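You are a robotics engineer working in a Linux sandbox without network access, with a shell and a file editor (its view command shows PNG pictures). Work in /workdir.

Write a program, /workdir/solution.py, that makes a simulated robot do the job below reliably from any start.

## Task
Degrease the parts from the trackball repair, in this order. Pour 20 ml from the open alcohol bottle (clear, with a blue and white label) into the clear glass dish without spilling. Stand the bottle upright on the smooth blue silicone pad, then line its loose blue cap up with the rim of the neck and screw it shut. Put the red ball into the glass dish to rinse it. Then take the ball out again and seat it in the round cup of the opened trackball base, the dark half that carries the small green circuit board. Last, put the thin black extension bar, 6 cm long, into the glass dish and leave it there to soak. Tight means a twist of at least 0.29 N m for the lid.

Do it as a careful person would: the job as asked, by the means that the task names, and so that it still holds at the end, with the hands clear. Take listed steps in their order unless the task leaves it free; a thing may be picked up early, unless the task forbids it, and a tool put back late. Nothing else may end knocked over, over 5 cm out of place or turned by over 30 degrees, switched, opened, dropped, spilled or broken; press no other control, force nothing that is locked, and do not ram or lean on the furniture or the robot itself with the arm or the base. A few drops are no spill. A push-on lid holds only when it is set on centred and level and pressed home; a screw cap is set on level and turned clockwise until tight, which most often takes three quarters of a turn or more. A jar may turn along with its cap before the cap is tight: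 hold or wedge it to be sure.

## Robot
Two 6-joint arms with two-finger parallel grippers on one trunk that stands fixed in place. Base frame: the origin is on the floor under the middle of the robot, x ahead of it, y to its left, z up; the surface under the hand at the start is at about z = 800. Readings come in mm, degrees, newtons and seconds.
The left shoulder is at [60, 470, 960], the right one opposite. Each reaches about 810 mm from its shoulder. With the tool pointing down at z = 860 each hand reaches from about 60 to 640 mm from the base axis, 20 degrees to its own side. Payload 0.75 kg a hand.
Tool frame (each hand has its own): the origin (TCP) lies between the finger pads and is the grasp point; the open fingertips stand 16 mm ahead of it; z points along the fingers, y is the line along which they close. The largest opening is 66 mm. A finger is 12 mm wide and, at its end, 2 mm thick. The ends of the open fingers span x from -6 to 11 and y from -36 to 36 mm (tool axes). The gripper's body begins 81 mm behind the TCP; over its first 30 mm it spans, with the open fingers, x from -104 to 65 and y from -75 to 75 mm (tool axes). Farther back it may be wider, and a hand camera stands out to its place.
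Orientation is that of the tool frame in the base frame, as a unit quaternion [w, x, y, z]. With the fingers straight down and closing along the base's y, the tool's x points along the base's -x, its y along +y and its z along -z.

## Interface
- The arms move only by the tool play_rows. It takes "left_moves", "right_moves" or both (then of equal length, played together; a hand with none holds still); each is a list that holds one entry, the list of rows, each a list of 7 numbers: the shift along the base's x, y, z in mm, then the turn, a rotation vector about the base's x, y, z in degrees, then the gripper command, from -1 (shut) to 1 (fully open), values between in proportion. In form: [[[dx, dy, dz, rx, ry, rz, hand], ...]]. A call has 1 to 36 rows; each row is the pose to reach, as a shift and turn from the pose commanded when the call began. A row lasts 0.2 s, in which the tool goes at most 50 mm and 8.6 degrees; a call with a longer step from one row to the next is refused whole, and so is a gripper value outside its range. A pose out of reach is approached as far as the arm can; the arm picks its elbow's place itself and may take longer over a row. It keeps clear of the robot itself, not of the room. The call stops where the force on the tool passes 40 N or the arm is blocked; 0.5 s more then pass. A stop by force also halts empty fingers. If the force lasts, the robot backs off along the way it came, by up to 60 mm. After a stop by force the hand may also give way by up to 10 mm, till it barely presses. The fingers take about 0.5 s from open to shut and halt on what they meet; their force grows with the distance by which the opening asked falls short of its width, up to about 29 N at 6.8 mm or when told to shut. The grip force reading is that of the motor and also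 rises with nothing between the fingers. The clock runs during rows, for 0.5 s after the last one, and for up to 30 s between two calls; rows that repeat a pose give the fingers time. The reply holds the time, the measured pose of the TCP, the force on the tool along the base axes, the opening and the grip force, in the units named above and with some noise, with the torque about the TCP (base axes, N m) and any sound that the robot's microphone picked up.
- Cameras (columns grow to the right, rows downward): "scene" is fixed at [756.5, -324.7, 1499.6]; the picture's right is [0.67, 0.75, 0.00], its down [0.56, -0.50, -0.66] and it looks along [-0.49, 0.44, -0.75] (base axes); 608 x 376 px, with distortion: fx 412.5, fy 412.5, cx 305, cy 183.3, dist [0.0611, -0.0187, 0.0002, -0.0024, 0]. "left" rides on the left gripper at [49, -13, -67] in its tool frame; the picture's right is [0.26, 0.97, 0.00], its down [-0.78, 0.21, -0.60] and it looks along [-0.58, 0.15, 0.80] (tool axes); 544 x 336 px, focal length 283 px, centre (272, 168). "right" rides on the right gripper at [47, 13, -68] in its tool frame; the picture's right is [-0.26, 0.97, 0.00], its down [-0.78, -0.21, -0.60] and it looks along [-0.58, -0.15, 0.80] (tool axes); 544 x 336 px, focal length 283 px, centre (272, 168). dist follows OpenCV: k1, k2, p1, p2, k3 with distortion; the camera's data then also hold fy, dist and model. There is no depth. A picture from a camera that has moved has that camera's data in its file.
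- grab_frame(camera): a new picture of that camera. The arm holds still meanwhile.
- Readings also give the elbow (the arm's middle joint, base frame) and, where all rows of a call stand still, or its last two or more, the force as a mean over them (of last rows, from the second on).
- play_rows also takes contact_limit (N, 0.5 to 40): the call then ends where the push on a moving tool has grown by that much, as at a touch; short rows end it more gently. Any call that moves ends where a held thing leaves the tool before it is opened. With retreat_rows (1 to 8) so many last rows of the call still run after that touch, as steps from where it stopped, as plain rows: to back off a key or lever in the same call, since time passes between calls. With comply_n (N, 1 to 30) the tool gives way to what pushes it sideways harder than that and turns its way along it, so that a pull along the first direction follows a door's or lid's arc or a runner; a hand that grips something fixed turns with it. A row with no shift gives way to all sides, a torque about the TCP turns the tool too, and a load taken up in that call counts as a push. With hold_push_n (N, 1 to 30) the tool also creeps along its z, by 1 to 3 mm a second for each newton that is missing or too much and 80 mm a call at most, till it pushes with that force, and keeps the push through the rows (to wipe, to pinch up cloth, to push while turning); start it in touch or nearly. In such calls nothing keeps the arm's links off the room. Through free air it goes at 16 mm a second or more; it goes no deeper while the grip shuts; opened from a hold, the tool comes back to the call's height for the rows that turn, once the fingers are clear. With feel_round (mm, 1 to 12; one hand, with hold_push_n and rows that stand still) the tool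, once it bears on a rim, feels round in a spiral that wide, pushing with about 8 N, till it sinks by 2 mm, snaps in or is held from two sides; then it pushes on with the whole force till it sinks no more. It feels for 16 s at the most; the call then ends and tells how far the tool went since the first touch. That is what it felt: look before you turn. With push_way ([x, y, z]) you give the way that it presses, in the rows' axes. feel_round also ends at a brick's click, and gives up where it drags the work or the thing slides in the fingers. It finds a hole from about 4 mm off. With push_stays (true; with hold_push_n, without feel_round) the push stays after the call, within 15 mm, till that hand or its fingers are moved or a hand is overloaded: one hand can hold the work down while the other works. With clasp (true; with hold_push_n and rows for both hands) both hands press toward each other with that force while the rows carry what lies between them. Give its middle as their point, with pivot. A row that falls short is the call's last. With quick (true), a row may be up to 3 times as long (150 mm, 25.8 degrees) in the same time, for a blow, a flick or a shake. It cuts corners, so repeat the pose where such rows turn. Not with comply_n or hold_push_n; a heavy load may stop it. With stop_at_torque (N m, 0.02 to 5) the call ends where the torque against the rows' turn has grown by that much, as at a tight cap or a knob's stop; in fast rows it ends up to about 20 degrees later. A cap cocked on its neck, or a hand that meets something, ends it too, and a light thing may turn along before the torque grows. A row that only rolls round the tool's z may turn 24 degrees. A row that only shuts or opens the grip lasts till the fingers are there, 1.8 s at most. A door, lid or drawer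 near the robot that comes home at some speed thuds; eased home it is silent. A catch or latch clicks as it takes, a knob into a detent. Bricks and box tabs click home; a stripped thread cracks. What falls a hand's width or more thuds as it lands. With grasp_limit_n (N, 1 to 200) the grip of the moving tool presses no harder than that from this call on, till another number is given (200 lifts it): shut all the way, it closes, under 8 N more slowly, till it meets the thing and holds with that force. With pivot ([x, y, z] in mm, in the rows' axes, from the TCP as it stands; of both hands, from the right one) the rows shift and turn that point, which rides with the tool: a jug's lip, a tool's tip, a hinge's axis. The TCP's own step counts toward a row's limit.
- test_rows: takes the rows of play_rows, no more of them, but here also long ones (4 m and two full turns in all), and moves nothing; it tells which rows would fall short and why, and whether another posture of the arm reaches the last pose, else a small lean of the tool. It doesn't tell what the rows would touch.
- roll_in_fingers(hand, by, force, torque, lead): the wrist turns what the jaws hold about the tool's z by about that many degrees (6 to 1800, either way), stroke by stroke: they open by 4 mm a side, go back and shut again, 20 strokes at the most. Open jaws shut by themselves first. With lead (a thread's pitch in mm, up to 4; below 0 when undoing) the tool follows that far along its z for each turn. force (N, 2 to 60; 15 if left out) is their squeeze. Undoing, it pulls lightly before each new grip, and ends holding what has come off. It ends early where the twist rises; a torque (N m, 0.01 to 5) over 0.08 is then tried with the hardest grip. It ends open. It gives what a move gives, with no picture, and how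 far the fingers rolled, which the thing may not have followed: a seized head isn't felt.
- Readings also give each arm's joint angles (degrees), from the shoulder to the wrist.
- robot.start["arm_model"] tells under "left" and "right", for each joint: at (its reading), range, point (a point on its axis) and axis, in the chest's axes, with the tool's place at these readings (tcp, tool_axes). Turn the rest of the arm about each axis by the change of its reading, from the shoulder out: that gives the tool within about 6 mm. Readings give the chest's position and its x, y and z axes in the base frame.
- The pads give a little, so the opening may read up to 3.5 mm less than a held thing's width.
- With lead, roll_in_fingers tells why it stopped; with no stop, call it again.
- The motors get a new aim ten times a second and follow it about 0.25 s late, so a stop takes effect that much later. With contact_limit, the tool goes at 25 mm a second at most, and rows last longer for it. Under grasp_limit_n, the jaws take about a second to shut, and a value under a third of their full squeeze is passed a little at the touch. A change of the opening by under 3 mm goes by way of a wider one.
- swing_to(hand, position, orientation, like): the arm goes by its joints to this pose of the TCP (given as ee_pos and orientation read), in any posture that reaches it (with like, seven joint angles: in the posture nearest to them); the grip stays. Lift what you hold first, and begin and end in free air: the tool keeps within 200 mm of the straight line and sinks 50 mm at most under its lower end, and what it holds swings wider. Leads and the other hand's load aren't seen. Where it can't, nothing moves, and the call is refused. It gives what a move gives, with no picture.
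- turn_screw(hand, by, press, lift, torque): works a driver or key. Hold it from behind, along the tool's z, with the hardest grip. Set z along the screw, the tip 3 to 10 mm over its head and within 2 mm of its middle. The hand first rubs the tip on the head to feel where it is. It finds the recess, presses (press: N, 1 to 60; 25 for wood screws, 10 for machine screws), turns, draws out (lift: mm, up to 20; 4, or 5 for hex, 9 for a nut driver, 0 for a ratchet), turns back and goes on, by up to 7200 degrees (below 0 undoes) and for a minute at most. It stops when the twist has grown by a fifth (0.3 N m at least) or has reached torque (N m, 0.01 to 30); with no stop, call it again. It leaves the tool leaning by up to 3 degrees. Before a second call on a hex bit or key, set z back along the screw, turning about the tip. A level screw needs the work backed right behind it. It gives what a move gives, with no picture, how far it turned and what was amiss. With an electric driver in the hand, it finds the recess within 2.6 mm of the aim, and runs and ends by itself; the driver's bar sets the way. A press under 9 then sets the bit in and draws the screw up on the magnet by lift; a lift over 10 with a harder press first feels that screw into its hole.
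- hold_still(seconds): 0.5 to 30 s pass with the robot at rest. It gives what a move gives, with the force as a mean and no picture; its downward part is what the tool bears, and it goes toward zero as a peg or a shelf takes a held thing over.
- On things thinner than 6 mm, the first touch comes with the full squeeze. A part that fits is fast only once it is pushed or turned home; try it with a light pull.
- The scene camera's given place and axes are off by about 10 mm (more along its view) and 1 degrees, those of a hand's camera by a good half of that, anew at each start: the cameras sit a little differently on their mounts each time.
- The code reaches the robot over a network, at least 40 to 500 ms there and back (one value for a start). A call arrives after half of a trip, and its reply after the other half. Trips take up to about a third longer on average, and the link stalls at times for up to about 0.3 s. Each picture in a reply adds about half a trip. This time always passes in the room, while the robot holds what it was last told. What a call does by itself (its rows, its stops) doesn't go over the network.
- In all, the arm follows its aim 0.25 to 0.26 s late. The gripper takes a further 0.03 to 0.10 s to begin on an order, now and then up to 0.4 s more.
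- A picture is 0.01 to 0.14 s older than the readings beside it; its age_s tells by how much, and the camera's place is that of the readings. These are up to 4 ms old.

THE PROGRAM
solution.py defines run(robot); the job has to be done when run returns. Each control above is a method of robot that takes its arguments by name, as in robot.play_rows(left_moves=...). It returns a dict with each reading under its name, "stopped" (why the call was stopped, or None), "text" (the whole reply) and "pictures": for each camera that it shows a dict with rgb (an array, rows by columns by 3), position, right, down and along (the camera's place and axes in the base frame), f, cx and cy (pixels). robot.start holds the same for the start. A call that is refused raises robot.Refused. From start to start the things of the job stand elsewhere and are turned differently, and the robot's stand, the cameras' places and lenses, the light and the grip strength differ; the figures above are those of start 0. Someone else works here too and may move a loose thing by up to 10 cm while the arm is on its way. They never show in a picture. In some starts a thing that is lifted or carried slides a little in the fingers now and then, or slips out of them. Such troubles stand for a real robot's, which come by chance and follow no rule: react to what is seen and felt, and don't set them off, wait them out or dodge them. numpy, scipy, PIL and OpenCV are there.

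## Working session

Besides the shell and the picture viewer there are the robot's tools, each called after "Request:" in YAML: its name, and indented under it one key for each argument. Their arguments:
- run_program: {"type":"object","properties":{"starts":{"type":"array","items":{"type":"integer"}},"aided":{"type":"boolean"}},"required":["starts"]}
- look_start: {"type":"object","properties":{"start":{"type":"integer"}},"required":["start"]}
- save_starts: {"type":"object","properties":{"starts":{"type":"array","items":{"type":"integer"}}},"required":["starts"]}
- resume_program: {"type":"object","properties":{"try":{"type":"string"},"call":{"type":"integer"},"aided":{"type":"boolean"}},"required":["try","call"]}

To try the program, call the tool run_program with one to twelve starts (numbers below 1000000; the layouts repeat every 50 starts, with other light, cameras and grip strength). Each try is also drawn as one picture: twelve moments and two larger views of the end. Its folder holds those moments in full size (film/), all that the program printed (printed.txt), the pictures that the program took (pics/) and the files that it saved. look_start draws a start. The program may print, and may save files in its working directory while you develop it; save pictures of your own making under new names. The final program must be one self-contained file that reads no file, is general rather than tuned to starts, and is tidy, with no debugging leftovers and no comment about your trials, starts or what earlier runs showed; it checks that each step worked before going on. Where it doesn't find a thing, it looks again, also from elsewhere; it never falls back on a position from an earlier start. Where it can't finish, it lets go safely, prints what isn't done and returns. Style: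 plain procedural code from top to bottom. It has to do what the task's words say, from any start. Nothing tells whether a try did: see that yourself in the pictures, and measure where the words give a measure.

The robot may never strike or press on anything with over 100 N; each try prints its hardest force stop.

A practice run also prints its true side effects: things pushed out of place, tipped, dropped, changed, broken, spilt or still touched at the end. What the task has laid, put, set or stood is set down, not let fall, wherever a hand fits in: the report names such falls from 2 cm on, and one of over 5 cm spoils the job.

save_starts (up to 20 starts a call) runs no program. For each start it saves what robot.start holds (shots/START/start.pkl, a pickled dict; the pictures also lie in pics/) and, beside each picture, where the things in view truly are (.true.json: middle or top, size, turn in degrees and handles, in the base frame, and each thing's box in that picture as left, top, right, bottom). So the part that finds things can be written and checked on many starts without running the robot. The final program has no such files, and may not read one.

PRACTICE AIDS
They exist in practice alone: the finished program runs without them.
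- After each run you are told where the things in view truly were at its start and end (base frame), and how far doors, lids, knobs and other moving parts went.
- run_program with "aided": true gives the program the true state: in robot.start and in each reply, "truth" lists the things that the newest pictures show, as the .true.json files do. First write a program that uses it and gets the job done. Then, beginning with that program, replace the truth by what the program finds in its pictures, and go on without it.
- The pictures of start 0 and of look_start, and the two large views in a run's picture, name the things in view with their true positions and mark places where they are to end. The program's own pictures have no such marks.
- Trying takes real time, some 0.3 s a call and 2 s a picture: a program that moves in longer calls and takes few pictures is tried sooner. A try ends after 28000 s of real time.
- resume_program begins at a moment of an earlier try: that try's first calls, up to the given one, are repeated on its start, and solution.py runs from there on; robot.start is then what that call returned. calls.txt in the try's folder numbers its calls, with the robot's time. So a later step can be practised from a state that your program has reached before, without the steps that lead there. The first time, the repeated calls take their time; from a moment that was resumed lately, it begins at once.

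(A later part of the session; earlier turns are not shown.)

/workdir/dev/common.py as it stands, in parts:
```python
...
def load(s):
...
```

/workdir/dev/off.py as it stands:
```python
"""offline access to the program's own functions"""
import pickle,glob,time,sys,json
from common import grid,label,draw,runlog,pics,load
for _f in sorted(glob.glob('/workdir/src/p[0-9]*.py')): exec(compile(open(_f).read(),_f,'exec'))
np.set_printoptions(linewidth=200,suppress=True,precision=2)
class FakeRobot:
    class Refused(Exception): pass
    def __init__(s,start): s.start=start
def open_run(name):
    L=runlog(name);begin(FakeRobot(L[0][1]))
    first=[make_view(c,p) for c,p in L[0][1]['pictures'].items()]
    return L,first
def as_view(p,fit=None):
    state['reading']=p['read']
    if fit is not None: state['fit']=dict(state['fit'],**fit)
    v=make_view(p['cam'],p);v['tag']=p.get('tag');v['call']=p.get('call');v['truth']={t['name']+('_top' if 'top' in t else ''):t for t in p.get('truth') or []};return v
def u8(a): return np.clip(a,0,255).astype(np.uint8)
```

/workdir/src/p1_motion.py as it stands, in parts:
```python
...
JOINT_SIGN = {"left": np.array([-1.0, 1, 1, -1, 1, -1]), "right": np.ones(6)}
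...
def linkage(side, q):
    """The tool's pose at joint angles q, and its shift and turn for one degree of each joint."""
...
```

```bash
cd /workdir && cat src/p4_hands.py src/p7_parts.py
```

```text
# ---------------------------------------------------------------- looking and grasping

# Poses (place, yaw, lean, roll) of the right hand, mirrored for the left, that turn every joint over the table.
SURVEY = [((260, -250, 1080), 30, -10, 0), ((280, -130, 985), 15, 25, 0), ((390, -60, 985), -60, 0, 0),
          ((430, -60, 985), 50, 10, 0), ((450, -20, 985), 50, 35, -130), ((430, -170, 1000), 160, 0, 0),
          ((300, -130, 1040), 90, -10, 0), ((340, -220, 980), 95, 35, 0), ((470, -150, 980), 40, 45, 140)]
LEAST_SCORE = {"bottle": 0.15, "dish": 0.6, "pad": 0.6, "cap": 0.7, "ball": 0.6, "base": 0.76, "bar": 0.78}
LEAST_SUPPORT = {"bottle": 0.14, "dish": 0.35, "pad": 0.25, "cap": 0.22, "ball": 0.3, "base": 0.3, "bar": 0.23}
GRIP_WIDTH = {"bottle": 2 * BOTTLE_RADIUS, "cap": 2 * CAP_RADIUS, "ball": 2 * BALL_RADIUS, "bar": 2 * BAR_RADIUS}
GRIP_OPENING = {"bottle": OPENING, "cap": 46, "ball": 43, "bar": 24}
COMFORT = 24.0
CARRY_HEIGHT = TABLE + 62


def place_of(name):
    return state["things"][name][0]


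def grip_point(name, pose=None):
    place, axes = pose or state["things"][name]
    return place + MIDDLE[name] * axes[:, 2]


def obstacles(but):
    """Points on the known things that stand up from the bench."""
    return np.vstack([place + SOLIDS[name] @ axes.T for name, (place, axes) in state["things"].items()
                      if name not in ("pad", "bar", *but)])


def best_plan(plans, opening=OPENING, but=(), enough=COMFORT):
    """Of plans (side, poses, ...) the first with enough room in the joints and round the hand, else the best."""
    parts = hand_parts(opening)
    faces = [ConvexHull(part).equations for part in parts]
    points = obstacles(but)

    def room(side, place, axes):
        local = (points - place) @ axes
        clear = min((local @ face[:, :3].T + face[:, 3]).max(1).min() for face in faces)
        above = place[2] + (np.vstack(parts[2:]) @ axes[2]).min() - MAT
        return min(joint_room(side, place, axes), 2 * clear, 4 * above)

    best, most = None, 0
    for plan in plans:
        least = enough
        for pose in plan[1]:
            least = min(least, room(plan[0], *pose))
            if least <= most:
                break
        if least > most:
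            best, most = plan, least
        if most == enough:
            break
    return best, most


def choose(plans, opening=OPENING, but=(), enough=COMFORT):
    plan, _ = best_plan(plans, opening, but, enough)
    if plan is None:
        raise Trouble("no hand can get there")
    return plan


def aiming(side, target, axes, distance):
    """The tool pose with these axes that puts a target in the middle of the hand's picture."""
    mount, mount_axes = state["mount"][side]
    return target - axes @ (mount + distance * mount_axes[:, 2]), axes


def vantages(name, place, sides):
    """Plans that look down on a place from travelling height: at a slant for the bottle, else steeply."""
    target = at_height(place, TABLE + MIDDLE[name])
    for side in sides:
        steep = [(0, lean, k * 145 * np.sign(SHOULDER[side][1])) for lean in (30, 45, 60, 72) for k in (-1, 1)]
        slanted = [(swing, lean, 0) for lean in (5, 20) for swing in (0, 50, -50)]
        for swing, lean, roll in slanted if name == "bottle" else steep + slanted:
            axes = facing(bearing(side, target) + swing, lean, roll)
            near, far = (aiming(side, target, axes, distance)[0][2] for distance in (0, 1))
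            yield side, [aiming(side, target, axes, (TRAVEL_HEIGHT - near) / (far - near))]


def spot(name, view, near):
    """Look for a thing round a place in one view, and note its pose if it is there."""
    found = []
    for score, pose in search([view], name, (near[:2] - 140, near[:2] + 140), 6):
        if score > LEAST_SCORE[name]:
            if name == "bar":
                pose = ground(view, pose[0]), pose[1]
            pose, support, shown = fit_pose(view, name, pose, [8, 8, 1, 0, 0, 8])
            if support > max(LEAST_SUPPORT[name], 0.26) and shown > 0.75:
                found.append((score + support - apart(pose[0], near) / 1000, pose))
    if found:
        state["things"][name] = max(found, key=lambda entry: entry[0])[1]
    return bool(found)


def guesses(name):
    """Where to look for a thing: where it was last seen, where the scene camera suggests, then all over."""
    if name in state["things"]:
        yield place_of(name)
    for side in SIDES:
        park(side)
    yield from (pose[0] for _, pose in search([look("scene")], name, BENCH))
    yield from (np.array([x, y, TABLE]) for x in (330.0, 560) for y in (-280, -90, 90, 280))


def locate(name, side="right"):
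    """Find a thing with a hand's camera, by choice that of the given side."""
    for guess in guesses(name):
        plans = list(vantages(name, guess, (side, OTHER[side])))
        for _ in range(2):
            plan, _ = best_plan(plans)
            if plan:
                hand, (pose,) = plan
                park(OTHER[hand])
                travel(hand, *pose)
                set_opening(hand, OPENING)
                if spot(name, look(hand), guess):
                    return place_of(name)
                plans = [other for other in plans if length(other[1][0][0] - pose[0]) > 90]
    raise Trouble("the %s is nowhere to be seen" % name)


def survey():
    """Calibrate the arms and cameras on the table's grain, and note roughly where the things are."""
    views = [make_view(camera, picture) for camera, picture in state["robot"].start["pictures"].items()]
    for side in SIDES:
        restate_aim(side)
    for side, mirror in (("left", -1), ("right", 1)):
        park(OTHER[side])
        for place, yaw, lean, roll in SURVEY:
            travel(side, np.array(place, float) * [1, mirror, 1], facing(mirror * yaw, lean, mirror * roll))
            views.append(look(side))
    park("right")
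    views.append(look("scene"))
    if min(calibrate(views).values()) < 7:
        raise Trouble("the cameras' pictures do not agree")
    overviews = [view for view in views if view["place"][2] > TABLE + 280]
    for name in PATTERNS:
        state["things"][name] = search(overviews, name, BENCH)[0][1]


def confirm(view, name):
    """Refine a thing's pose from close by, and return how far that moved its grip point."""
    before = grip_point(name)
    loads = [held_pose(side)[0] + SOLIDS[held["name"]] @ held_pose(side)[1].T for side, held in state["held"].items()]
    mask_view(view, robot_parts(view, SIDES) + loads)
    pose, support, shown = fit_pose(view, name, state["things"][name], [3, 3, 3 if name == "ball" else 0.5, 0, 0, 3])
    if support < LEAST_SUPPORT[name] or shown < 0.15:
        raise Trouble("the %s is no longer where it was" % name)
    state["things"][name] = pose
    return grip_point(name) - before


def grips(side, name):
    return 0.75 * GRIP_WIDTH[name] - 1.5 < gap(side) < GRIP_WIDTH[name] + 2.5


def approach(place, axes):
    """The pose from which the fingers advance on a grasp."""
    return place - 50 * axes[:, 2] + 14 * UP, axes


def grasp(side, name, place, axes):
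    """Close the fingers on a thing, having made sure on the way in that it is still there."""
    if OTHER[side] not in state["held"]:
        park(OTHER[side])
    set_opening(side, GRIP_OPENING[name])
    travel(side, *approach(place, axes))
    place = place + confirm(look(side), name)
    back, up = (24, 4) if name == "bottle" else (12, 14)
    move(side, [(place - back * axes[:, 2] + up * UP, axes)], 10)
    place = place + confirm(look(side), name)
    move(side, [(place, axes)], 6, free=name != "bar")
    if name == "bar":
        set_opening(side, GRIP_WIDTH[name] + 5)
        move(side, [(place, axes)], free=False)
    else:
        settle(side, place, axes, 3)
    set_opening(side, 0)
    if not grips(side, name):
        raise Trouble("the fingers missed the %s" % name)
    thing, thing_axes = state["things"][name]
    place, axes = tool_pose(side)
    centred = thing - axes[:, 1] * ((grip_point(name) - place) @ axes[:, 1])
    state["held"][side] = {"name": name, "from": (grip_point(name), axes), "going back": False}
    note_hold(side, (centred, thing_axes))


def held_pose(side):
    place, axes = tool_pose(side)
    offset, relative = state["held"][side]["pose"]
    return place + axes @ offset, axes @ relative


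def note_hold(side, pose):
    place, axes = tool_pose(side)
    state["held"][side]["pose"] = (pose[0] - place) @ axes, axes.T @ pose[1]


def check_hold(side):
    """Make sure that a thing is still in the fingers, and see how it sits there now. Returns how far it has slid."""
    name = state["held"][side]["name"]
    if not grips(side, name):
        raise Trouble("the %s slipped out of the fingers" % name)
    view, (place, thing_axes), axes = look(side), held_pose(side), tool_pose(side)[1]
    mask_view(view, robot_parts(view, [side]))
    lengthwise = np.outer([-18, -27, 18], thing_axes[:, 0 if name == "bar" else 2])
    fits = []
    for slide in [np.zeros(3), *circle(10, 0)[::6] @ axes.T[[0, 2, 1]], *lengthwise]:
        fits.append(fit_pose(view, name, (place + slide, thing_axes), [5, 1.5, 5, 0.7, 8, 0.7], axes, (7, 4, 2, 1.5)))
        if fits[-1][1] > 0.4:
            break
    pose, support, _ = max(fits, key=lambda fit: fit[1])
    if support >= LEAST_SUPPORT[name]:
        note_hold(side, pose)
    elif not state["held"][side]["going back"]:
        raise Trouble("the %s does not sit in the fingers as it should" % name)
    return length(grip_point(name, pose) - grip_point(name, (place, thing_axes)))


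def holding_at(side, point, axes):
    """The tool pose with these axes that brings the held thing's grip point to a point."""
    held = state["held"][side]
    return point - axes @ grip_point(held["name"], held["pose"]), axes


def carry(side, point, axes):
    """Take the held thing to a point, low over the bench if nothing is in the way."""
    pose = holding_at(side, point, axes)
    low = [corrected_pose(side, q) for q in route(side, *pose, CARRY_HEIGHT, 20)]
    across = [(p, r) for p, r in low if p[2] > CARRY_HEIGHT - 10]
    _, room = best_plan([(side, across)], gap(side), [state["held"][side]["name"]])
    travel(side, *pose, CARRY_HEIGHT if room > 5 else TRAVEL_HEIGHT, 20)


def set_down(side, point, axes):
    """Lower the held thing from just above a point until it rests there."""
    check_hold(side)
    move(side, [holding_at(side, point + 10 * UP, axes)], 8)
    settle(side, *holding_at(side, point + 7 * UP, axes))
    move(side, [holding_at(side, point - UP, axes)], 4, free=False)


def release(side):
    """Stop pressing on a thing that has been set down, and open the fingers."""
    move(side, [tool_pose(side)], free=False)
    name, pose = state["held"][side]["name"], held_pose(side)
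    state["things"][name] = grip_point(name, pose) - MIDDLE[name] * UP, about_z(heading_of(pose[1][:, 0]))
    del state["held"][side]
    set_opening(side, GRIP_OPENING[name] if name != "bar" else 2 * GRIP_WIDTH[name])


def lift(side, height):
    place, axes = tool_pose(side)
    for _ in range(4):
        move(side, [(place + height * UP, axes)], 8)
        if tool_pose(side)[0][2] > place[2] + 0.8 * height:
            return
    raise Trouble("the %s hand does not rise" % side)


def draw_back(side):
    pose = approach(*tool_pose(side))
    lift(side, 16)
    move(side, [pose], 12)


# ---------------------------------------------------------------- the ball and the bar

BALL_DEPTH = 10.0  # how far the ball's middle is held ahead of the grasp point
MEETING = np.array([280, 0, TABLE + 75])  # where one hand passes the ball to the other


def tip_drop(axes, ahead):
    """How far the fingertips reach below a point that lies so far ahead of the grasp point."""
    return (16 - ahead) * -axes[2, 2] + 6 * abs(axes[2, 0])


def overlook(point, axes):
    """A point from which the hand's camera sees another point past the held ball."""
    return point + 42 * UP - 88 * at_height(axes[:, 2], 0)


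def ball_plans(side, point):
    for lean in (0, 10, 20, 28, 35, 41, 46, 50, 54):
        for swing in (0, 35, -35, 70, -70):
            axes = facing(bearing(side, point) + swing, lean)
            pose = point - BALL_DEPTH * axes[:, 2], axes
            yield side, [pose, (overlook(*pose), axes), (pose[0] + 30 * UP, axes)], lean


def handiest(name, *chores):
    """A plan for each chore, all for the hand that does them most easily; None if neither can do them all.

    A chore gives a hand's plans, each with its awkwardness as the third entry.
    """
    options = [[best_plan(chore(side), GRIP_OPENING[name], [name], 14) for chore in chores]
               for side in ("right", "left")]
    options = [option for option in options if all(room > 3 for _, room in option)]
    if not options:
        return None
    return [plan for plan, _ in max(options, key=lambda option: min(room - plan[2] / 4 for plan, room in option))]


def hand_over(giver):
    """Pass the ball to the other hand, whose fingers close across those of the first."""
    taker, way = OTHER[giver], -np.sign(SHOULDER[giver][1])
    carry(giver, MEETING, facing(90 * way, 65))
    check_hold(giver)
    axes = facing(-90 * way, 65, 90 * way)
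    ball = grip_point("ball", held_pose(giver)) - BALL_RADIUS * UP, np.eye(3)
    set_opening(taker, OPENING - 12)
    travel(taker, grip_point("ball", ball) - 75 * axes[:, 2], axes)
    for distance in (40, BALL_DEPTH):
        ball, support, _ = fit_pose(look(taker), "ball", ball, [3, 3, 3, 0, 0, 0])
        if support < LEAST_SUPPORT["ball"]:
            raise Trouble("the ball cannot be seen in the other hand")
        move(taker, [(grip_point("ball", ball) - distance * axes[:, 2], axes)], 6)
    settle(taker, grip_point("ball", ball) - BALL_DEPTH * axes[:, 2], axes, 2)
    set_opening(taker, 0)
    if not grips(taker, "ball"):
        raise Trouble("the fingers missed the ball")
    state["held"][taker] = state["held"].pop(giver)
    note_hold(taker, ball)
    set_opening(giver, OPENING - 12)
    place, axes = tool_pose(giver)
    move(giver, [(place - 65 * axes[:, 2], axes)], 8)
    park(giver)


def move_ball(goal, target):
    """Take the ball to a point over a target, with one hand if one reaches both."""
    chores = [partial(ball_plans, point=point) for point in (grip_point("ball"), goal + 10 * UP)]
    plans = handiest("ball", *chores) or [plan for chore in chores for plan in handiest("ball", chore) or []]
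    if len(plans) < 2:
        raise Trouble("the ball or the %s is out of reach" % target)
    (picker, (pick, *_), _), (side, ((_, axes), *_), _) = plans
    grasp(picker, "ball", *pick)
    lift(picker, 28)
    if picker != side:
        hand_over(picker)
    carry(side, overlook(goal, axes), axes)
    goal = goal + confirm(look(side), target)
    if target == "base":
        goal = goal + (tip_drop(axes, BALL_DEPTH) + 0.5) * UP
    move(side, [holding_at(side, goal + 28 * UP, axes)], 15)
    set_down(side, goal, axes)
    release(side)
    draw_back(side)
    locate(target, side)
    locate("ball", side)


def in_dish(name):
    place, axes = state["things"][name]
    return length((place + SOLIDS[name] @ axes.T - place_of("dish"))[:, :2]).max() < DISH_RADIUS + 3


def in_cup():
    return length(place_of("ball") - place_of("base") - CUP_FLOOR * UP) < 11


def rinse_ball():
    dish = locate("dish")
    locate("ball")
    if not in_dish("ball"):
        move_ball(dish + (DISH_FLOOR + BALL_RADIUS) * UP, "dish")
    if not in_dish("ball"):
        raise Trouble("the ball is not in the dish")


def seat_ball():
    base = locate("base")
    locate("ball")
    if not in_cup():
        move_ball(base + (CUP_FLOOR + BALL_RADIUS) * UP, "base")
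    if not in_cup():
        raise Trouble("the ball is not in the cup")


def bar_plans(side):
    """Grasps across the bar. The fingers may meet it a little askew, and then turn it as they close."""
    place, bar_axes = state["things"]["bar"]
    choices = [(lean + 0.7 * abs(skew) + 0.4 * abs(roll), lean, skew, roll)
               for lean in range(0, 46, 5) for skew in (0, 9, -9, 18, -18) for roll in (0, 12, -12, 24, -24)]
    for awkwardness, lean, skew, roll in sorted(choices):
        for end in (0, 180):
            axes = facing(heading_of(bar_axes[:, 0]) + end + skew + roll, lean, roll)
            pose = place + tip_drop(axes, 13) * UP - 13 * axes[:, 2], axes
            yield side, [pose, approach(*pose), (pose[0] + 45 * UP, axes)], awkwardness


def laying_plans(side, point):
    """Poses that lay the held bar level, or else with one end first, which stands the hand more upright."""
    relative = state["held"][side]["pose"][1]
    for pitch in (0, 7, 14, 21):
        for swing in (-30, 0, -50, 30, -70, 50, 70):
            axes = about_z(bearing(side, point) + swing - heading_of(np.cross(relative[1], UP))) @ relative.T
            axes = turn(pitch * unit(np.cross(UP, axes[:, 2]) + 1e-6)) @ axes
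            pose = holding_at(side, point + 0.5 * pitch * UP, axes)
            yield side, [pose, approach(*pose), (pose[0] + 40 * UP, axes)], point + 0.5 * pitch * UP


def move_bar(goal):
    plans = handiest("bar", bar_plans, partial(ball_plans, point=goal + 25 * UP))
    if plans is None:
        raise Trouble("no hand reaches both the bar and the dish")
    side, ((place, axes), *_), _ = plans[0]
    grasp(side, "bar", place - 1.5 * UP, axes)
    along = unit(np.cross(axes[:, 1], UP))
    bar_axes = np.c_[along, axes[:, 1], np.cross(along, axes[:, 1])]
    note_hold(side, (grip_point("bar", held_pose(side)) - BAR_RADIUS * bar_axes[:, 2], bar_axes))
    lift(side, 20)
    check_hold(side)
    _, ((_, axes), *_), goal = choose(laying_plans(side, goal), GRIP_OPENING["bar"], enough=7)
    carry(side, goal + 35 * UP, axes)
    set_down(side, goal + confirm(look(side), "dish"), axes)
    release(side)
    draw_back(side)
    locate("dish", side)
    locate("bar", side)


def soak_bar():
    dish = locate("dish")
    locate("bar")
    if not in_dish("bar"):
        move_bar(dish + (DISH_FLOOR + BAR_RADIUS) * UP)
    if not in_dish("bar"):
        raise Trouble("the bar is not in the dish")


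# ---------------------------------------------------------------- the job

def put_back(side):
    """Set down what a hand holds where it was taken from."""
    held = state["held"][side]
    name, (point, axes) = held["name"], held["from"]
    held["going back"] = True
    if grips(side, name) and length(grip_point(name, held_pose(side)) - point) > 8:
        if name == "bottle":
            return stand_bottle(point - MIDDLE[name] * UP, (0, 15))
        carry(side, point + 30 * UP, axes)
        set_down(side, point, axes)
    release(side)
    draw_back(side)


def clear_hands():
    """Let go of everything safely and park both arms."""
    for side in SIDES:
        if side not in state["held"]:
            set_opening(side, max(state["opening"][side], gap(side) + 15))
    park("left")
    for side in ("right", "left"):
        if side in state["held"]:
            put_back(side)
        park(side)
        set_opening(side, OPENING)


def attempt(step, tries):
    """Try a step until it works. Returns None, or what went wrong the last time."""
    for _ in range(tries):
        try:
            return step()
        except (Trouble, ValueError, state["robot"].Refused) as trouble:
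            reason = str(trouble)
            print("Setback: %s." % reason)
            if step is not clear_hands and attempt(clear_hands, 3):
                break
    return reason


def run(robot):
    begin(robot)
    steps = [("look over the bench", survey),
             ("pour 20 ml into the glass dish", pour),
             ("stand the bottle on the pad", stand_on_pad),
             ("screw the cap shut", screw_cap),
             ("rinse the ball in the dish", rinse_ball),
             ("seat the ball in the trackball's cup", seat_ball),
             ("leave the bar in the dish", soak_bar),
             ("take the hands clear", clear_hands)]
    for number, (_, step) in enumerate(steps):
        reason = attempt(step, 5)
        if reason:
            print("Not done, because %s: %s." % (reason, "; ".join(what for what, _ in steps[number:])))
            return
    print("The job is done.")
```

```bash
cd /workdir && sed -n 150,240p runs/030_start104/out.txt | cut -c1-260; cat dev/forces.py
```

```text
  room 14.0 right handiest move_ball
  room 0.0 None handiest move_ball
  room 14.0 left handiest move_ball
> grasp right ball lean 0 swing 0
  fit 252 ball r [500.7 -187.0 822.3] moved [1.1 0.8 0.3] tilt 0.0 sup 0.84 vis 1.00 err [0.7 3.0 -1.7] T 0
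  fit 254 ball r [501.2 -187.0 822.3] moved [0.5 0.1 0.1] tilt 0.0 sup 0.81 vis 1.00 err [1.2 3.0 -1.7] T 0
  @ 256  right [500.9 -186.5 831.7] err [1.3 1.3 -0.3] [0.3 -0.1 -0.1] q [32 42 71 0 67 4] lag [0.02 -0.35 -0.03 -0.06 -0.08 0.07] F [4.4 2.6 6.8] M [-0.28 0.26 0.11] gap 32.3
    ball[500 -190 824]/0/-90.0
> 257 555.5 carry right
  fit 259 dish r [375.3 -144.2 810.8] moved [0.2 -0.4 0.1] tilt 0.0 sup 0.78 vis 0.44 err [-0.7 1.8 -0.2] T 0
  fit 261 ball r [373.9 -146.2 849.1] moved [-0.6 -1.3 0.3] tilt 2.5 sup 0.89 vis 0.62 err [-0.1 1.8 -1.9] T 0
  @ 264  right [376.4 -142.1 828.5] q [46 30 93 -0 57 4] lag [0.09 -0.36 0.21 0.21 -0.21 -0.10] F [1.9 1.0 4.9] M [-0.30 0.22 0.04] gap 32.3
< release ball[376 -145 821]/0/-76.0 -> ball[375 -146 821]/0/-76.0
  search 271 dish 1 1.00[375 -144] 0.24[391 -108] 0.24[419 -56] 0.24[279 -34] 0.24[443 -104] 0.24[365 -216]
  fit 271 dish r [375.2 -143.8 810.8] moved [-0.1 0.4 -0.2] tilt 0.0 sup 0.97 vis 1.00 err [-0.8 2.2 -0.2] T 0
  search 274 ball 1 1.00[373 -142] 0.00[375 -168] 0.00[303 -250] 0.00[343 -80] 0.00[419 -134] 0.00[401 -272]
  fit 274 ball r [374.4 -143.3 822.0] moved [0.9 -1.7 0.0] tilt 0.0 sup 0.94 vis 1.00 err [-0.6 2.7 1.0] T 0
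> 274 585.6 seat_ball
  search 278 base 1 0.92[586 46] 0.65[604 -16] 0.62[492 54] 0.60[704 100] 0.60[598 12] 0.59[678 78]
  fit 278 base r [592.4 47.2 807.3] moved [6.4 1.2 0.3] tilt 0.0 sup 0.59 vis 1.00 err [1.4 2.2 0.3] T None
  search 282 ball 1 1.00[374 -141] 0.00[374 -167] 0.00[330 -225] 0.00[410 -71] 0.00[482 -89] 0.00[348 -99]
  fit 282 ball r [374.6 -143.3 822.0] moved [0.2 -2.0 0.0] tilt 0.0 sup 0.94 vis 1.00 err [-0.4 2.7 1.0] T 0
  room 14.0 right handiest move_ball
  room 5.8 right handiest move_ball
  room 8.0 left handiest move_ball
  room 14.0 left handiest move_ball
> grasp left ball lean 28 swing 0
  fit 287 ball l [374.9 -143.3 822.1] moved [0.3 0.1 0.1] tilt 0.0 sup 0.89 vis 1.00 err [-0.1 2.7 1.1] T 0
  fit 289 ball l [375.0 -143.4 822.1] moved [0.1 -0.1 0.1] tilt 0.0 sup 0.95 vis 1.00 err [-0.0 2.6 1.1] T 0
  @ 291  left [372.7 -140.1 830.2] err [0.2 -1.0 -0.7] [-0.1 0.3 0.2] q [-63 63 35 -2 54 -3] lag [0.04 -0.68 -0.26 0.21 -0.47 -0.18] F [-8.7 14.2 2.5] M [0.05 0.03 0.00] gap 32.3
    ball[375 -147 821]/1/-77.0
> 292 637.3 carry left
  room 10.6 left carry w
  !! 293 play_rows stopped in row 3 (left hand): the force on the tool passed its limit at 40 N (the readings are from after the stop); the commanded pose is now the measured one {'stopped in row 3 (left hand)': 'the force on the tool passed its limit at 40 N 
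  TROUBLE 293 carry the left arm was stopped on its way
  TROUBLE 293 seat_ball the left arm was stopped on its way
> 293 638.8 clear_hands
  !! 295 play_rows stopped in row 3 (left hand): the force on the tool passed its limit at 40 N (the readings are from after the stop); the commanded pose is now the measured one {'stopped in row 3 (left hand)': 'the force on the tool passed its limit at 40 N 
  TROUBLE 295 clear_hands the left arm was stopped on its way
> 295 641.6 clear_hands
  !! 297 play_rows stopped in row 3 (left hand): the force on the tool passed its limit at 40 N (the readings are from after the stop); the commanded pose is now the measured one {'stopped in row 3 (left hand)': 'the force on the tool passed its limit at 40 N 
  TROUBLE 297 clear_hands the left arm was stopped on its way
> 297 644.3 clear_hands
> 301 653.7 put_back left
> 301 653.7 carry left
  room 6.7 left carry w
  fit 303 ball l [374.8 -143.7 846.6] moved [0.2 -1.0 0.1] tilt 1.5 sup 0.95 vis 0.67 err [-0.2 2.3 1.6] T 1
  @ 305  left [373.1 -139.1 830.1] q [-62 62 36 -2 53 -3] lag [0.14 -1.37 -0.68 -0.11 0.39 0.18] F [2.4 -6.1 -0.3] M [-0.21 -0.04 -0.01] gap 32.3
< release ball[375 -145 821]/1/-76.0 -> ball[375 -145 821]/1/-76.0
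> 313 681.1 seat_ball
  search 316 base 1 0.92[586 45] 0.67[612 -3] 0.63[674 71] 0.61[704 99] 0.61[490 53] 0.60[708 -9]
  fit 316 base r [592.2 47.0 807.3] moved [5.9 1.8 0.3] tilt 0.0 sup 0.54 vis 1.00 err [1.2 2.0 0.3] T None
  search 320 ball 1 1.00[373 -142] 0.00[383 -84] 0.00[291 -196] 0.00[399 -50] 0.00[285 -48] 0.00[321 -198]
  fit 320 ball r [374.3 -143.3 822.0] moved [1.1 -1.7 0.0] tilt 0.0 sup 1.00 vis 1.00 err [-0.7 1.7 1.0] T 1
  room 14.0 right handiest move_ball
  room 6.0 right handiest move_ball
  room 8.2 left handiest move_ball
  room 14.0 left handiest move_ball
> grasp left ball lean 28 swing -0
  fit 325 ball l [375.0 -143.1 822.2] moved [0.7 0.2 0.2] tilt 0.0 sup 0.95 vis 1.00 err [-0.0 1.9 1.2] T 1
  fit 327 ball l [375.1 -143.0 822.1] moved [0.1 0.0 -0.1] tilt 0.0 sup 0.94 vis 1.00 err [0.1 2.0 1.1] T 1
  @ 329  left [375.6 -141.9 830.7] err [3.5 -2.8 -0.1] [-0.9 -0.3 0.4] q [-62 62 35 -2 53 -3] lag [-0.01 -0.96 -0.13 -0.01 0.14 0.24] F [10.6 -19.6 4.6] M [0.38 0.09 0.01] gap 32.3
    ball[377 -147 821]/1/-76.0
> 330 727.8 carry left
  room 11.1 left carry w
  !! 331 play_rows stopped in row 4 (left hand): the force on the tool passed its limit at 40 N (the readings are from after the stop); the commanded pose is now the measured one {'stopped in row 4 (left hand)': 'the force on the tool passed its limit at 40 N 
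  TROUBLE 331 carry the left arm was stopped on its way
  TROUBLE 331 seat_ball the left arm was stopped on its way
> 331 729.4 clear_hands
> 335 739.0 put_back left
> 335 739.0 carry left
  room 7.0 left carry w
  fit 337 ball l [375.7 -143.3 850.3] moved [0.4 -2.0 0.2] tilt 0.3 sup 0.91 vis 0.69 err [-1.3 2.7 1.3] T 1
  @ 340  left [375.0 -140.4 831.0] q [-62 62 36 -2 52 -4] lag [0.14 -0.39 -0.06 -0.24 -0.39 0.07] F [-1.2 0.9 5.0] M [0.34 0.12 0.02] gap 32.3
< release ball[377 -146 821]/1/-76.0 -> ball[377 -146 821]/1/-76.0
> 347 766.6 seat_ball
  search 350 base 1 0.92[586 47] 0.67[604 -5] 0.62[594 21] 0.61[706 -5] 0.61[492 55] 0.61[680 51]
  fit 350 base r [591.7 47.9 807.2] moved [5.4 0.8 0.2] tilt 0.0 sup 0.62 vis 1.00 err [0.7 2.9 0.2] T None
  search 354 ball 1 1.00[374 -143] 0.00[330 -177] 0.00[370 -275] 0.00[324 -125] 0.00[340 -221] 0.00[362 -99]
  fit 354 ball r [375.8 -143.7 822.0] moved [2.0 -0.5 -0.0] tilt 0.0 sup 0.94 vis 1.00 err [-1.2 2.3 1.0] T 1
  room 14.0 right handiest move_ball
  room 5.8 right handiest move_ball
  room 8.6 left handiest move_ball
  room 14.0 left handiest move_ball
> grasp left ball lean 35 swing 0
  fit 359 ball l [376.2 -143.8 822.3] moved [0.4 -0.1 0.3] tilt 0.0 sup 0.95 vis 1.00 err [-0.8 2.2 1.3] T 1
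  fit 361 ball l [376.4 -143.6 822.2] moved [0.2 0.2 -0.2] tilt 0.0 sup 0.92 vis 1.00 err [-0.6 2.4 1.2] T 1
  @ 363  left [375.0 -138.0 830.0] err [1.8 0.5 -0.1] [-0.1 0.1 -0.0] q [-62 56 51 -2 38 -3] lag [-0.02 -0.54 -0.52 0.29 -0.27 -0.41] F [-13.8 25.2 2.5] M [-0.29 -0.04 0.04] gap 32.3
    ball[378 -147 821]/2/-76.0
> 364 812.9 carry left
  fit 366 base l [588.9 47.5 807.0] moved [-2.7 -0.4 -0.2] tilt 0.0 sup 0.61 vis 0.70 err [-2.1 2.5 0.0] T None
"""force reading against the elbow's angle"""
from off import *
rows=[]
for pat in sys.argv[1:]:
  for d in sorted(glob.glob('/workdir/runs/%s*/log.pkl'%pat)):
    L=pickle.load(open(d,'rb'));best={}
    for c,e in enumerate(L):
        if e[0]!='play_rows': continue
        s='left' if 'left_moves' in e[1] else 'right';r=e[2]
        if s+'_joint angles' not in r: continue
        q=np.delete(np.array(r[s+'_joint angles']),2)*JOINT_SIGN[s];F=np.linalg.norm(r[s+'_wrist_force']);rows.append((q[2],F))
        if F>best.get(s,(0,))[0]: best[s]=(round(F),c,round(q[2]))
    print(d.split('/')[-2][1:],*[(s[0],*v) for s,v in best.items()],end='; ')
R=np.array(rows);print()
for a in range(20,100,5):
    m=(R[:,0]>=a)&(R[:,0]<a+5)
    if m.any(): print(a,m.sum(),np.percentile(R[m,1],(50,90,100)).round(0))
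```

```bash
cd /workdir/dev && cat off.py && cat > fs.py <<'EOF'
from off import *
run_,a,b=sys.argv[1],int(sys.argv[2]),int(sys.argv[3])
L=pickle.load(open('/workdir/runs/%s/log.pkl'%run_,'rb'))
np.set_printoptions(precision=2,suppress=True,linewidth=200)
for c in range(a,b+1):
    e=L[c]
    if e[0]!='play_rows': print(c,e[0]);continue
    s='left' if 'left_moves' in e[1] else 'right';r=e[2]
    q=np.delete(np.array(r[s+'_joint angles']),2)*JOINT_SIGN[s]
    F=np.array(r[s+'_wrist_force']);M=np.array(r[s+'_wrist_torque'])
    p,R,J=linkage(s,q)
    tau=np.degrees(J[:3]).T@F/1000+J[3:].T@M
    rows=np.array(e[1][s+'_moves'][0])
    print(c,s[0],len(rows),'q',q.round(1),'F',F,'tau',tau,'STOP' if r['stopped'] else '')
    if r['stopped']: print(rows[:6].round(1)); 
EOF
python fs.py 030_start104 284 301; python - <<'EOF'
import pickle
L=pickle.load(open('/workdir/runs/030_start104/log.pkl','rb'))
print(L[293][2]['text'][:1500])
EOF
```

```text
"""offline access to the program's own functions"""
import pickle,glob,time,sys,json
from common import grid,label,draw,runlog,pics,load
for _f in sorted(glob.glob('/workdir/src/p[0-9]*.py')): exec(compile(open(_f).read(),_f,'exec'))
np.set_printoptions(linewidth=200,suppress=True,precision=2)
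class FakeRobot:
    class Refused(Exception): pass
    def __init__(s,start): s.start=start
def open_run(name):
    L=runlog(name);begin(FakeRobot(L[0][1]))
    first=[make_view(c,p) for c,p in L[0][1]['pictures'].items()]
    return L,first
def as_view(p,fit=None):
    state['reading']=p['read']
    if fit is not None: state['fit']=dict(state['fit'],**fit)
    v=make_view(p['cam'],p);v['tag']=p.get('tag');v['call']=p.get('call');v['truth']={t['name']+('_top' if 'top' in t else ''):t for t in p.get('truth') or []};return v
def u8(a): return np.clip(a,0,255).astype(np.uint8)
284 swing_to
285 l 2 q [-25.6 -29.1 116.9  -1.7  91.1  -6. ] F [-0.7 -0.8 -0.9] tau [-0.21 -0.16  0.01 -0.17 -0.26  0.  ] 
286 l 24 q [-62.6  50.1  47.7  -1.8  53.7  -2.7] F [ 3.4 -6.   5.5] tau [ 0.19 -3.76 -3.3  -0.1  -1.38 -0.05] 
287 pic
288 l 5 q [-62.6  58.   39.1  -1.9  54.6  -3. ] F [-17.2  31.2  -0.2] tau [-0.89  3.52  7.32  0.05  5.95  0.16] 
289 pic
290 l 5 q [-62.5  61.9  35.7  -1.9  53.9  -3.3] F [-10.6  20.9   3.1] tau [ 0.02  1.2   4.19  0.02  4.18 -0.  ] 
291 l 2 q [-62.5  62.4  34.8  -1.9  54.3  -3.3] F [-8.7 14.2  2.5] tau [-0.89  0.45  2.61 -0.19  2.74 -0.  ] 
292 l 6 q [-62.5  61.5  31.   -1.9  59.   -3.3] F [-1.8  3.5 -9.5] tau [-0.03  6.59  4.17  0.01  1.27  0.01] 
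293 l 21 q [-62.5  59.   34.8  -2.   57.8  -3.3] F [-13.7  25.7  -2.7] tau [-0.35  4.2   6.44  0.09  5.05  0.05] STOP
[[-3.1  6.5 -2.   0.8  0.3  0.1 -1. ]
 [-3.1  6.5 -2.   0.8  0.3  0.1 -1. ]
 [-3.1  6.5 -2.   0.8  0.3  0.1 -1. ]
 [-3.1  6.5 -2.   0.8  0.3  0.1 -1. ]
 [14.2 18.1 -1.2  0.8  0.3  1.8 -1. ]
 [30.  29.7 -0.4  0.8  0.3  3.4 -1. ]]
294 r 2 q [ 25.9 -28.5 117.2  -0.2  91.3   7.5] F [ 0.4 -2.2 -0.8] tau [-0.45  0.11  0.36 -0.34  0.12 -0.  ] 
295 l 25 q [-62.5  56.3  35.6  -1.9  58.4  -3.3] F [-3.   5.4  3.7] tau [-0.17 -1.8  -0.03 -0.09  1.02 -0.01] STOP
[[ -0.8   1.6  34.1  -1.6  -0.9   0.   -1. ]
 [ -1.5   3.2  68.1  -3.3  -1.7   0.   -1. ]
 [ -5.9  11.3  94.7  -3.3  -1.7  -0.   -1. ]
 [-10.2  19.3 121.3  -3.2  -1.7  -0.1  -1. ]
 [-14.   26.4 151.8  -3.7  -1.9  -0.1  -1. ]
 [-14.   26.4 151.8  -3.7  -1.9  -0.1  -1. ]]
296 r 2 q [ 25.9 -28.5 117.2  -0.2  91.3   7.5] F [ 0.2 -1.7 -0.1] tau [-0.34  0.    0.18 -0.22  0.15 -0.  ] 
297 l 24 q [-62.5  54.3  36.6  -1.9  59.6  -3.3] F [-17.2  29.3  -2.4] tau [-1.32  3.65  7.28 -0.2   6.41 -0.  ] STOP
[[ -1.4   2.6  33.8  -1.6  -0.8   0.   -1. ]
 [ -2.8   5.3  67.7  -3.2  -1.6   0.   -1. ]
 [ -7.6  14.2  94.9  -3.2  -1.6  -0.   -1. ]
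 [-11.8  22.  126.2  -3.6  -1.8  -0.1  -1. ]
 [-11.8  22.  126.2  -3.6  -1.8  -0.1  -1. ]
 [-11.8  22.  126.2  -3.6  -1.8  -0.1  -1. ]]
298 r 2 q [ 25.9 -28.5 117.2  -0.3  91.3   7.5] F [ 1.3 -0.6 -0.6] tau [-0.19  0.22  0.01 -0.12 -0.18 -0.04] 
299 l 24 q [-26.4 -28.6 114.   -1.5  91.4  -6.7] F [10.4 -6.8  6.7] tau [-0.24 -0.25 -4.46 -0.17 -2.76 -0.01] 
300 swing_to
301 r 2 q [ 26.  -28.5 117.2  -0.3  91.3   7.5] F [ 1.7 -0.6 -0.8] tau [-0.24  0.29 -0.   -0.17 -0.25 -0.03] 
time_s: 638.8
left_ee_pos: [369.9, -137.9, 867.7]
left_orientation: [0.197, 0.474, 0.846, -0.147]
left_wrist_force: [-13.7, 25.7, -2.7]
left_wrist_torque: [-0.23, -0.25, 0.02]
left_finger_gap: 32.3
left_finger_force: 30.2
left_joint angles: [62.5, 59.0, 0.0, 34.8, 2.0, 57.8, 3.3]
left_elbow: [192.9, 214.8, 1062.9]
right_ee_pos: [248.2, -379.7, 1059.1]
right_orientation: [0.0, -0.159, 0.987, -0.002]
right_wrist_force: [0.7, -1.2, -0.7]
right_wrist_torque: [0.13, 0.07, 0.03]
right_finger_gap: 66.0
right_finger_force: 0.0
right_joint angles: [25.8, -28.5, 0.0, 117.2, -0.2, 91.3, 7.5]
right_elbow: [-22.0, -510.0, 1252.0]
left joints allow a turn about the tool's z of: [170.0, -170.0]
chest position: [0.2, 0.1, 960.0]
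chest axes: [[1.0, 0.0, 0.0], [0.0, 1.0, 0.0], [0.0, 0.0, 1.0]]
stops so far: 1, the hardest at 40 N
stopped in row 3 (left hand): the force on the tool passed its limit at 40 N (the readings are from after the stop); the commanded pose is now the measured one
```

```bash
cd /workdir && cat runs/029_start108/printed.txt | head; grep -n -i 'stop' runs/029_start108/calls.txt | cut -c1-250 | head; grep -n -i 'stop' runs/029_start104/calls.txt | cut -c1-250| head; sed -n 1,4p runs/029_start108/calls.txt | cut -c1-250; echo; grep -l -i 'force on the tool passed' runs/0[12]*/out.txt | head -20; cd dev; python forces.py 02 030 | tail -16
```

```text
Poured 20.2 ml.
Setback: the left arm was stopped on its way.
The job is done.
1 0.8 s swing_to
2 1.6 s swing_to
3 4.8 s play_rows
4 5.5 s swing_to

runs/013_start9/out.txt
20_start10 ('r', 29, 124, 49) ('l', 29, 11, 55); 20_start11 ('r', 30, 32, 55) ('l', 33, 277, 43); 20_start12 ('r', 27, 302, 50) ('l', 30, 11, 55); 20_start18 ('r', 29, 258, 57) ('l', 28, 331, 54); 20_start19 ('r', 31, 32, 55) ('l', 31, 11, 54); 20_start3 ('r', 27, 261, 56) ('l', 27, 11, 55); 21_start0 ('r', 27, 367, 52) ('l', 30, 332, 41); 21_start1 ('r', 33, 336, 46) ('l', 32, 11, 55); 21_start13 ('r', 32, 350, 52) ('l', 31, 173, 45); 21_start14 ('r', 31, 32, 55) ('l', 30, 350, 45); 21_start15 ('r', 34, 217, 34) ('l', 31, 409, 42); 21_start16 ('r', 32, 409, 37) ('l', 28, 297, 52); 21_start17 ('r', 31, 468, 53) ('l', 33, 9, 50); 21_start19 ('r', 30, 30, 50) ('l', 29, 11, 54); 21_start2 ('r', 31, 408, 57) ('l', 24, 279, 56); 21_start4 ('r', 33, 495, 36) ('l', 30, 9, 50); 21_start6 ('r', 30, 363, 53) ('l', 32, 11, 55); 21_start7 ('r', 30, 32, 55) ('l', 26, 11, 55); 22_start16 ('r', 33, 99, 47) ('l', 28, 9, 49); 22_start19 ('r', 32, 32, 55) ('l', 31, 11, 55); 22_start2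 ('r', 33, 302, 47) ('l', 26, 11, 55); 22_start20 ('r', 32, 125, 44) ('l', 34, 380, 39); 22_start22 ('r', 29, 32, 55) ('l', 30, 311, 62); 22_start23 ('r', 28, 32, 55) ('l', 31, 292, 40); 23_start20 ('r', 27, 66, 61) ('l', 22, 43, 83); 24_start21 ('r', 31, 247, 54) ('l', 29, 299, 46); 24_start24 ('r', 32, 32, 55) ('l', 29, 11, 55); 24_start25 ('r', 32, 335, 52) ('l', 30, 11, 55); 24_start26 ('r', 31, 32, 55) ('l', 34, 286, 39); 24_start32 ('r', 31, 288, 52) ('l', 30, 11, 55); 24_start37 ('r', 29, 129, 46) ('l', 34, 421, 44); 24_start38 ('r', 29, 32, 55) ('l', 26, 436, 52); 24_start39 ('r', 30, 124, 53) ('l', 29, 11, 54); 25_start24 ('r', 35, 257, 45) ('l', 32, 233, 53); 26_start24 ('r', 34, 17, 51) ('l', 2, 42, 117); 27_start27 ('r', 26, 327, 46) ('l', 33, 173, 44); 27_start28 ('r', 29, 320, 45) ('l', 34, 283, 44); 27_start29 ('r', 37, 417, 45) ('l', 37, 247, 44); 27_start30 ('r', 33, 325, 46) ('l', 38, 167, 46); 27_start31 ('r', 32, 345, 42) ('l', 29, 187, 42); 27_start33 ('r', 33, 378, 45) ('l', 31, 339, 44); 27_start34 ('r', 34, 396, 47) ('l', 32, 11, 55); 27_start35 ('r', 31, 304, 47) ('l', 29, 11, 55); 27_start36 ('r', 33, 326, 44) ('l', 31, 285, 53); 28_start53 ('r', 30, 32, 54) ('l', 26, 9, 49); 28_start57 ('r', 36, 328, 41) ('l', 26, 9, 49); 28_start61 ('r', 32, 32, 54) ('l', 32, 295, 40); 28_start79 ('r', 30, 30, 49) ('l', 37, 167, 45); 28_start84 ('r', 37, 326, 46) ('l', 30, 170, 49); 28_start88 ('r', 30, 32, 55) ('l', 26, 295, 52); 30_start100 ('r', 28, 335, 42) ('l', 35, 169, 44); 30_start104 ('r', 27, 348, 49) ('l', 40, 304, 34); 30_start108 ('r', 34, 323, 44) ('l', 34, 283, 40); 
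30 13 [28. 37. 40.]
35 52 [16. 33. 36.]
40 165 [13. 32. 37.]
45 460 [19. 30. 38.]
50 852 [21. 29. 34.]
55 590 [19. 27. 32.]
60 743 [12. 25. 31.]
65 1119 [12. 23. 31.]
70 1240 [15. 23. 27.]
75 1375 [11. 20. 27.]
80 969 [16. 21. 24.]
85 941 [14. 20. 23.]
90 836 [15. 19. 22.]
95 564 [13. 18. 21.]
```

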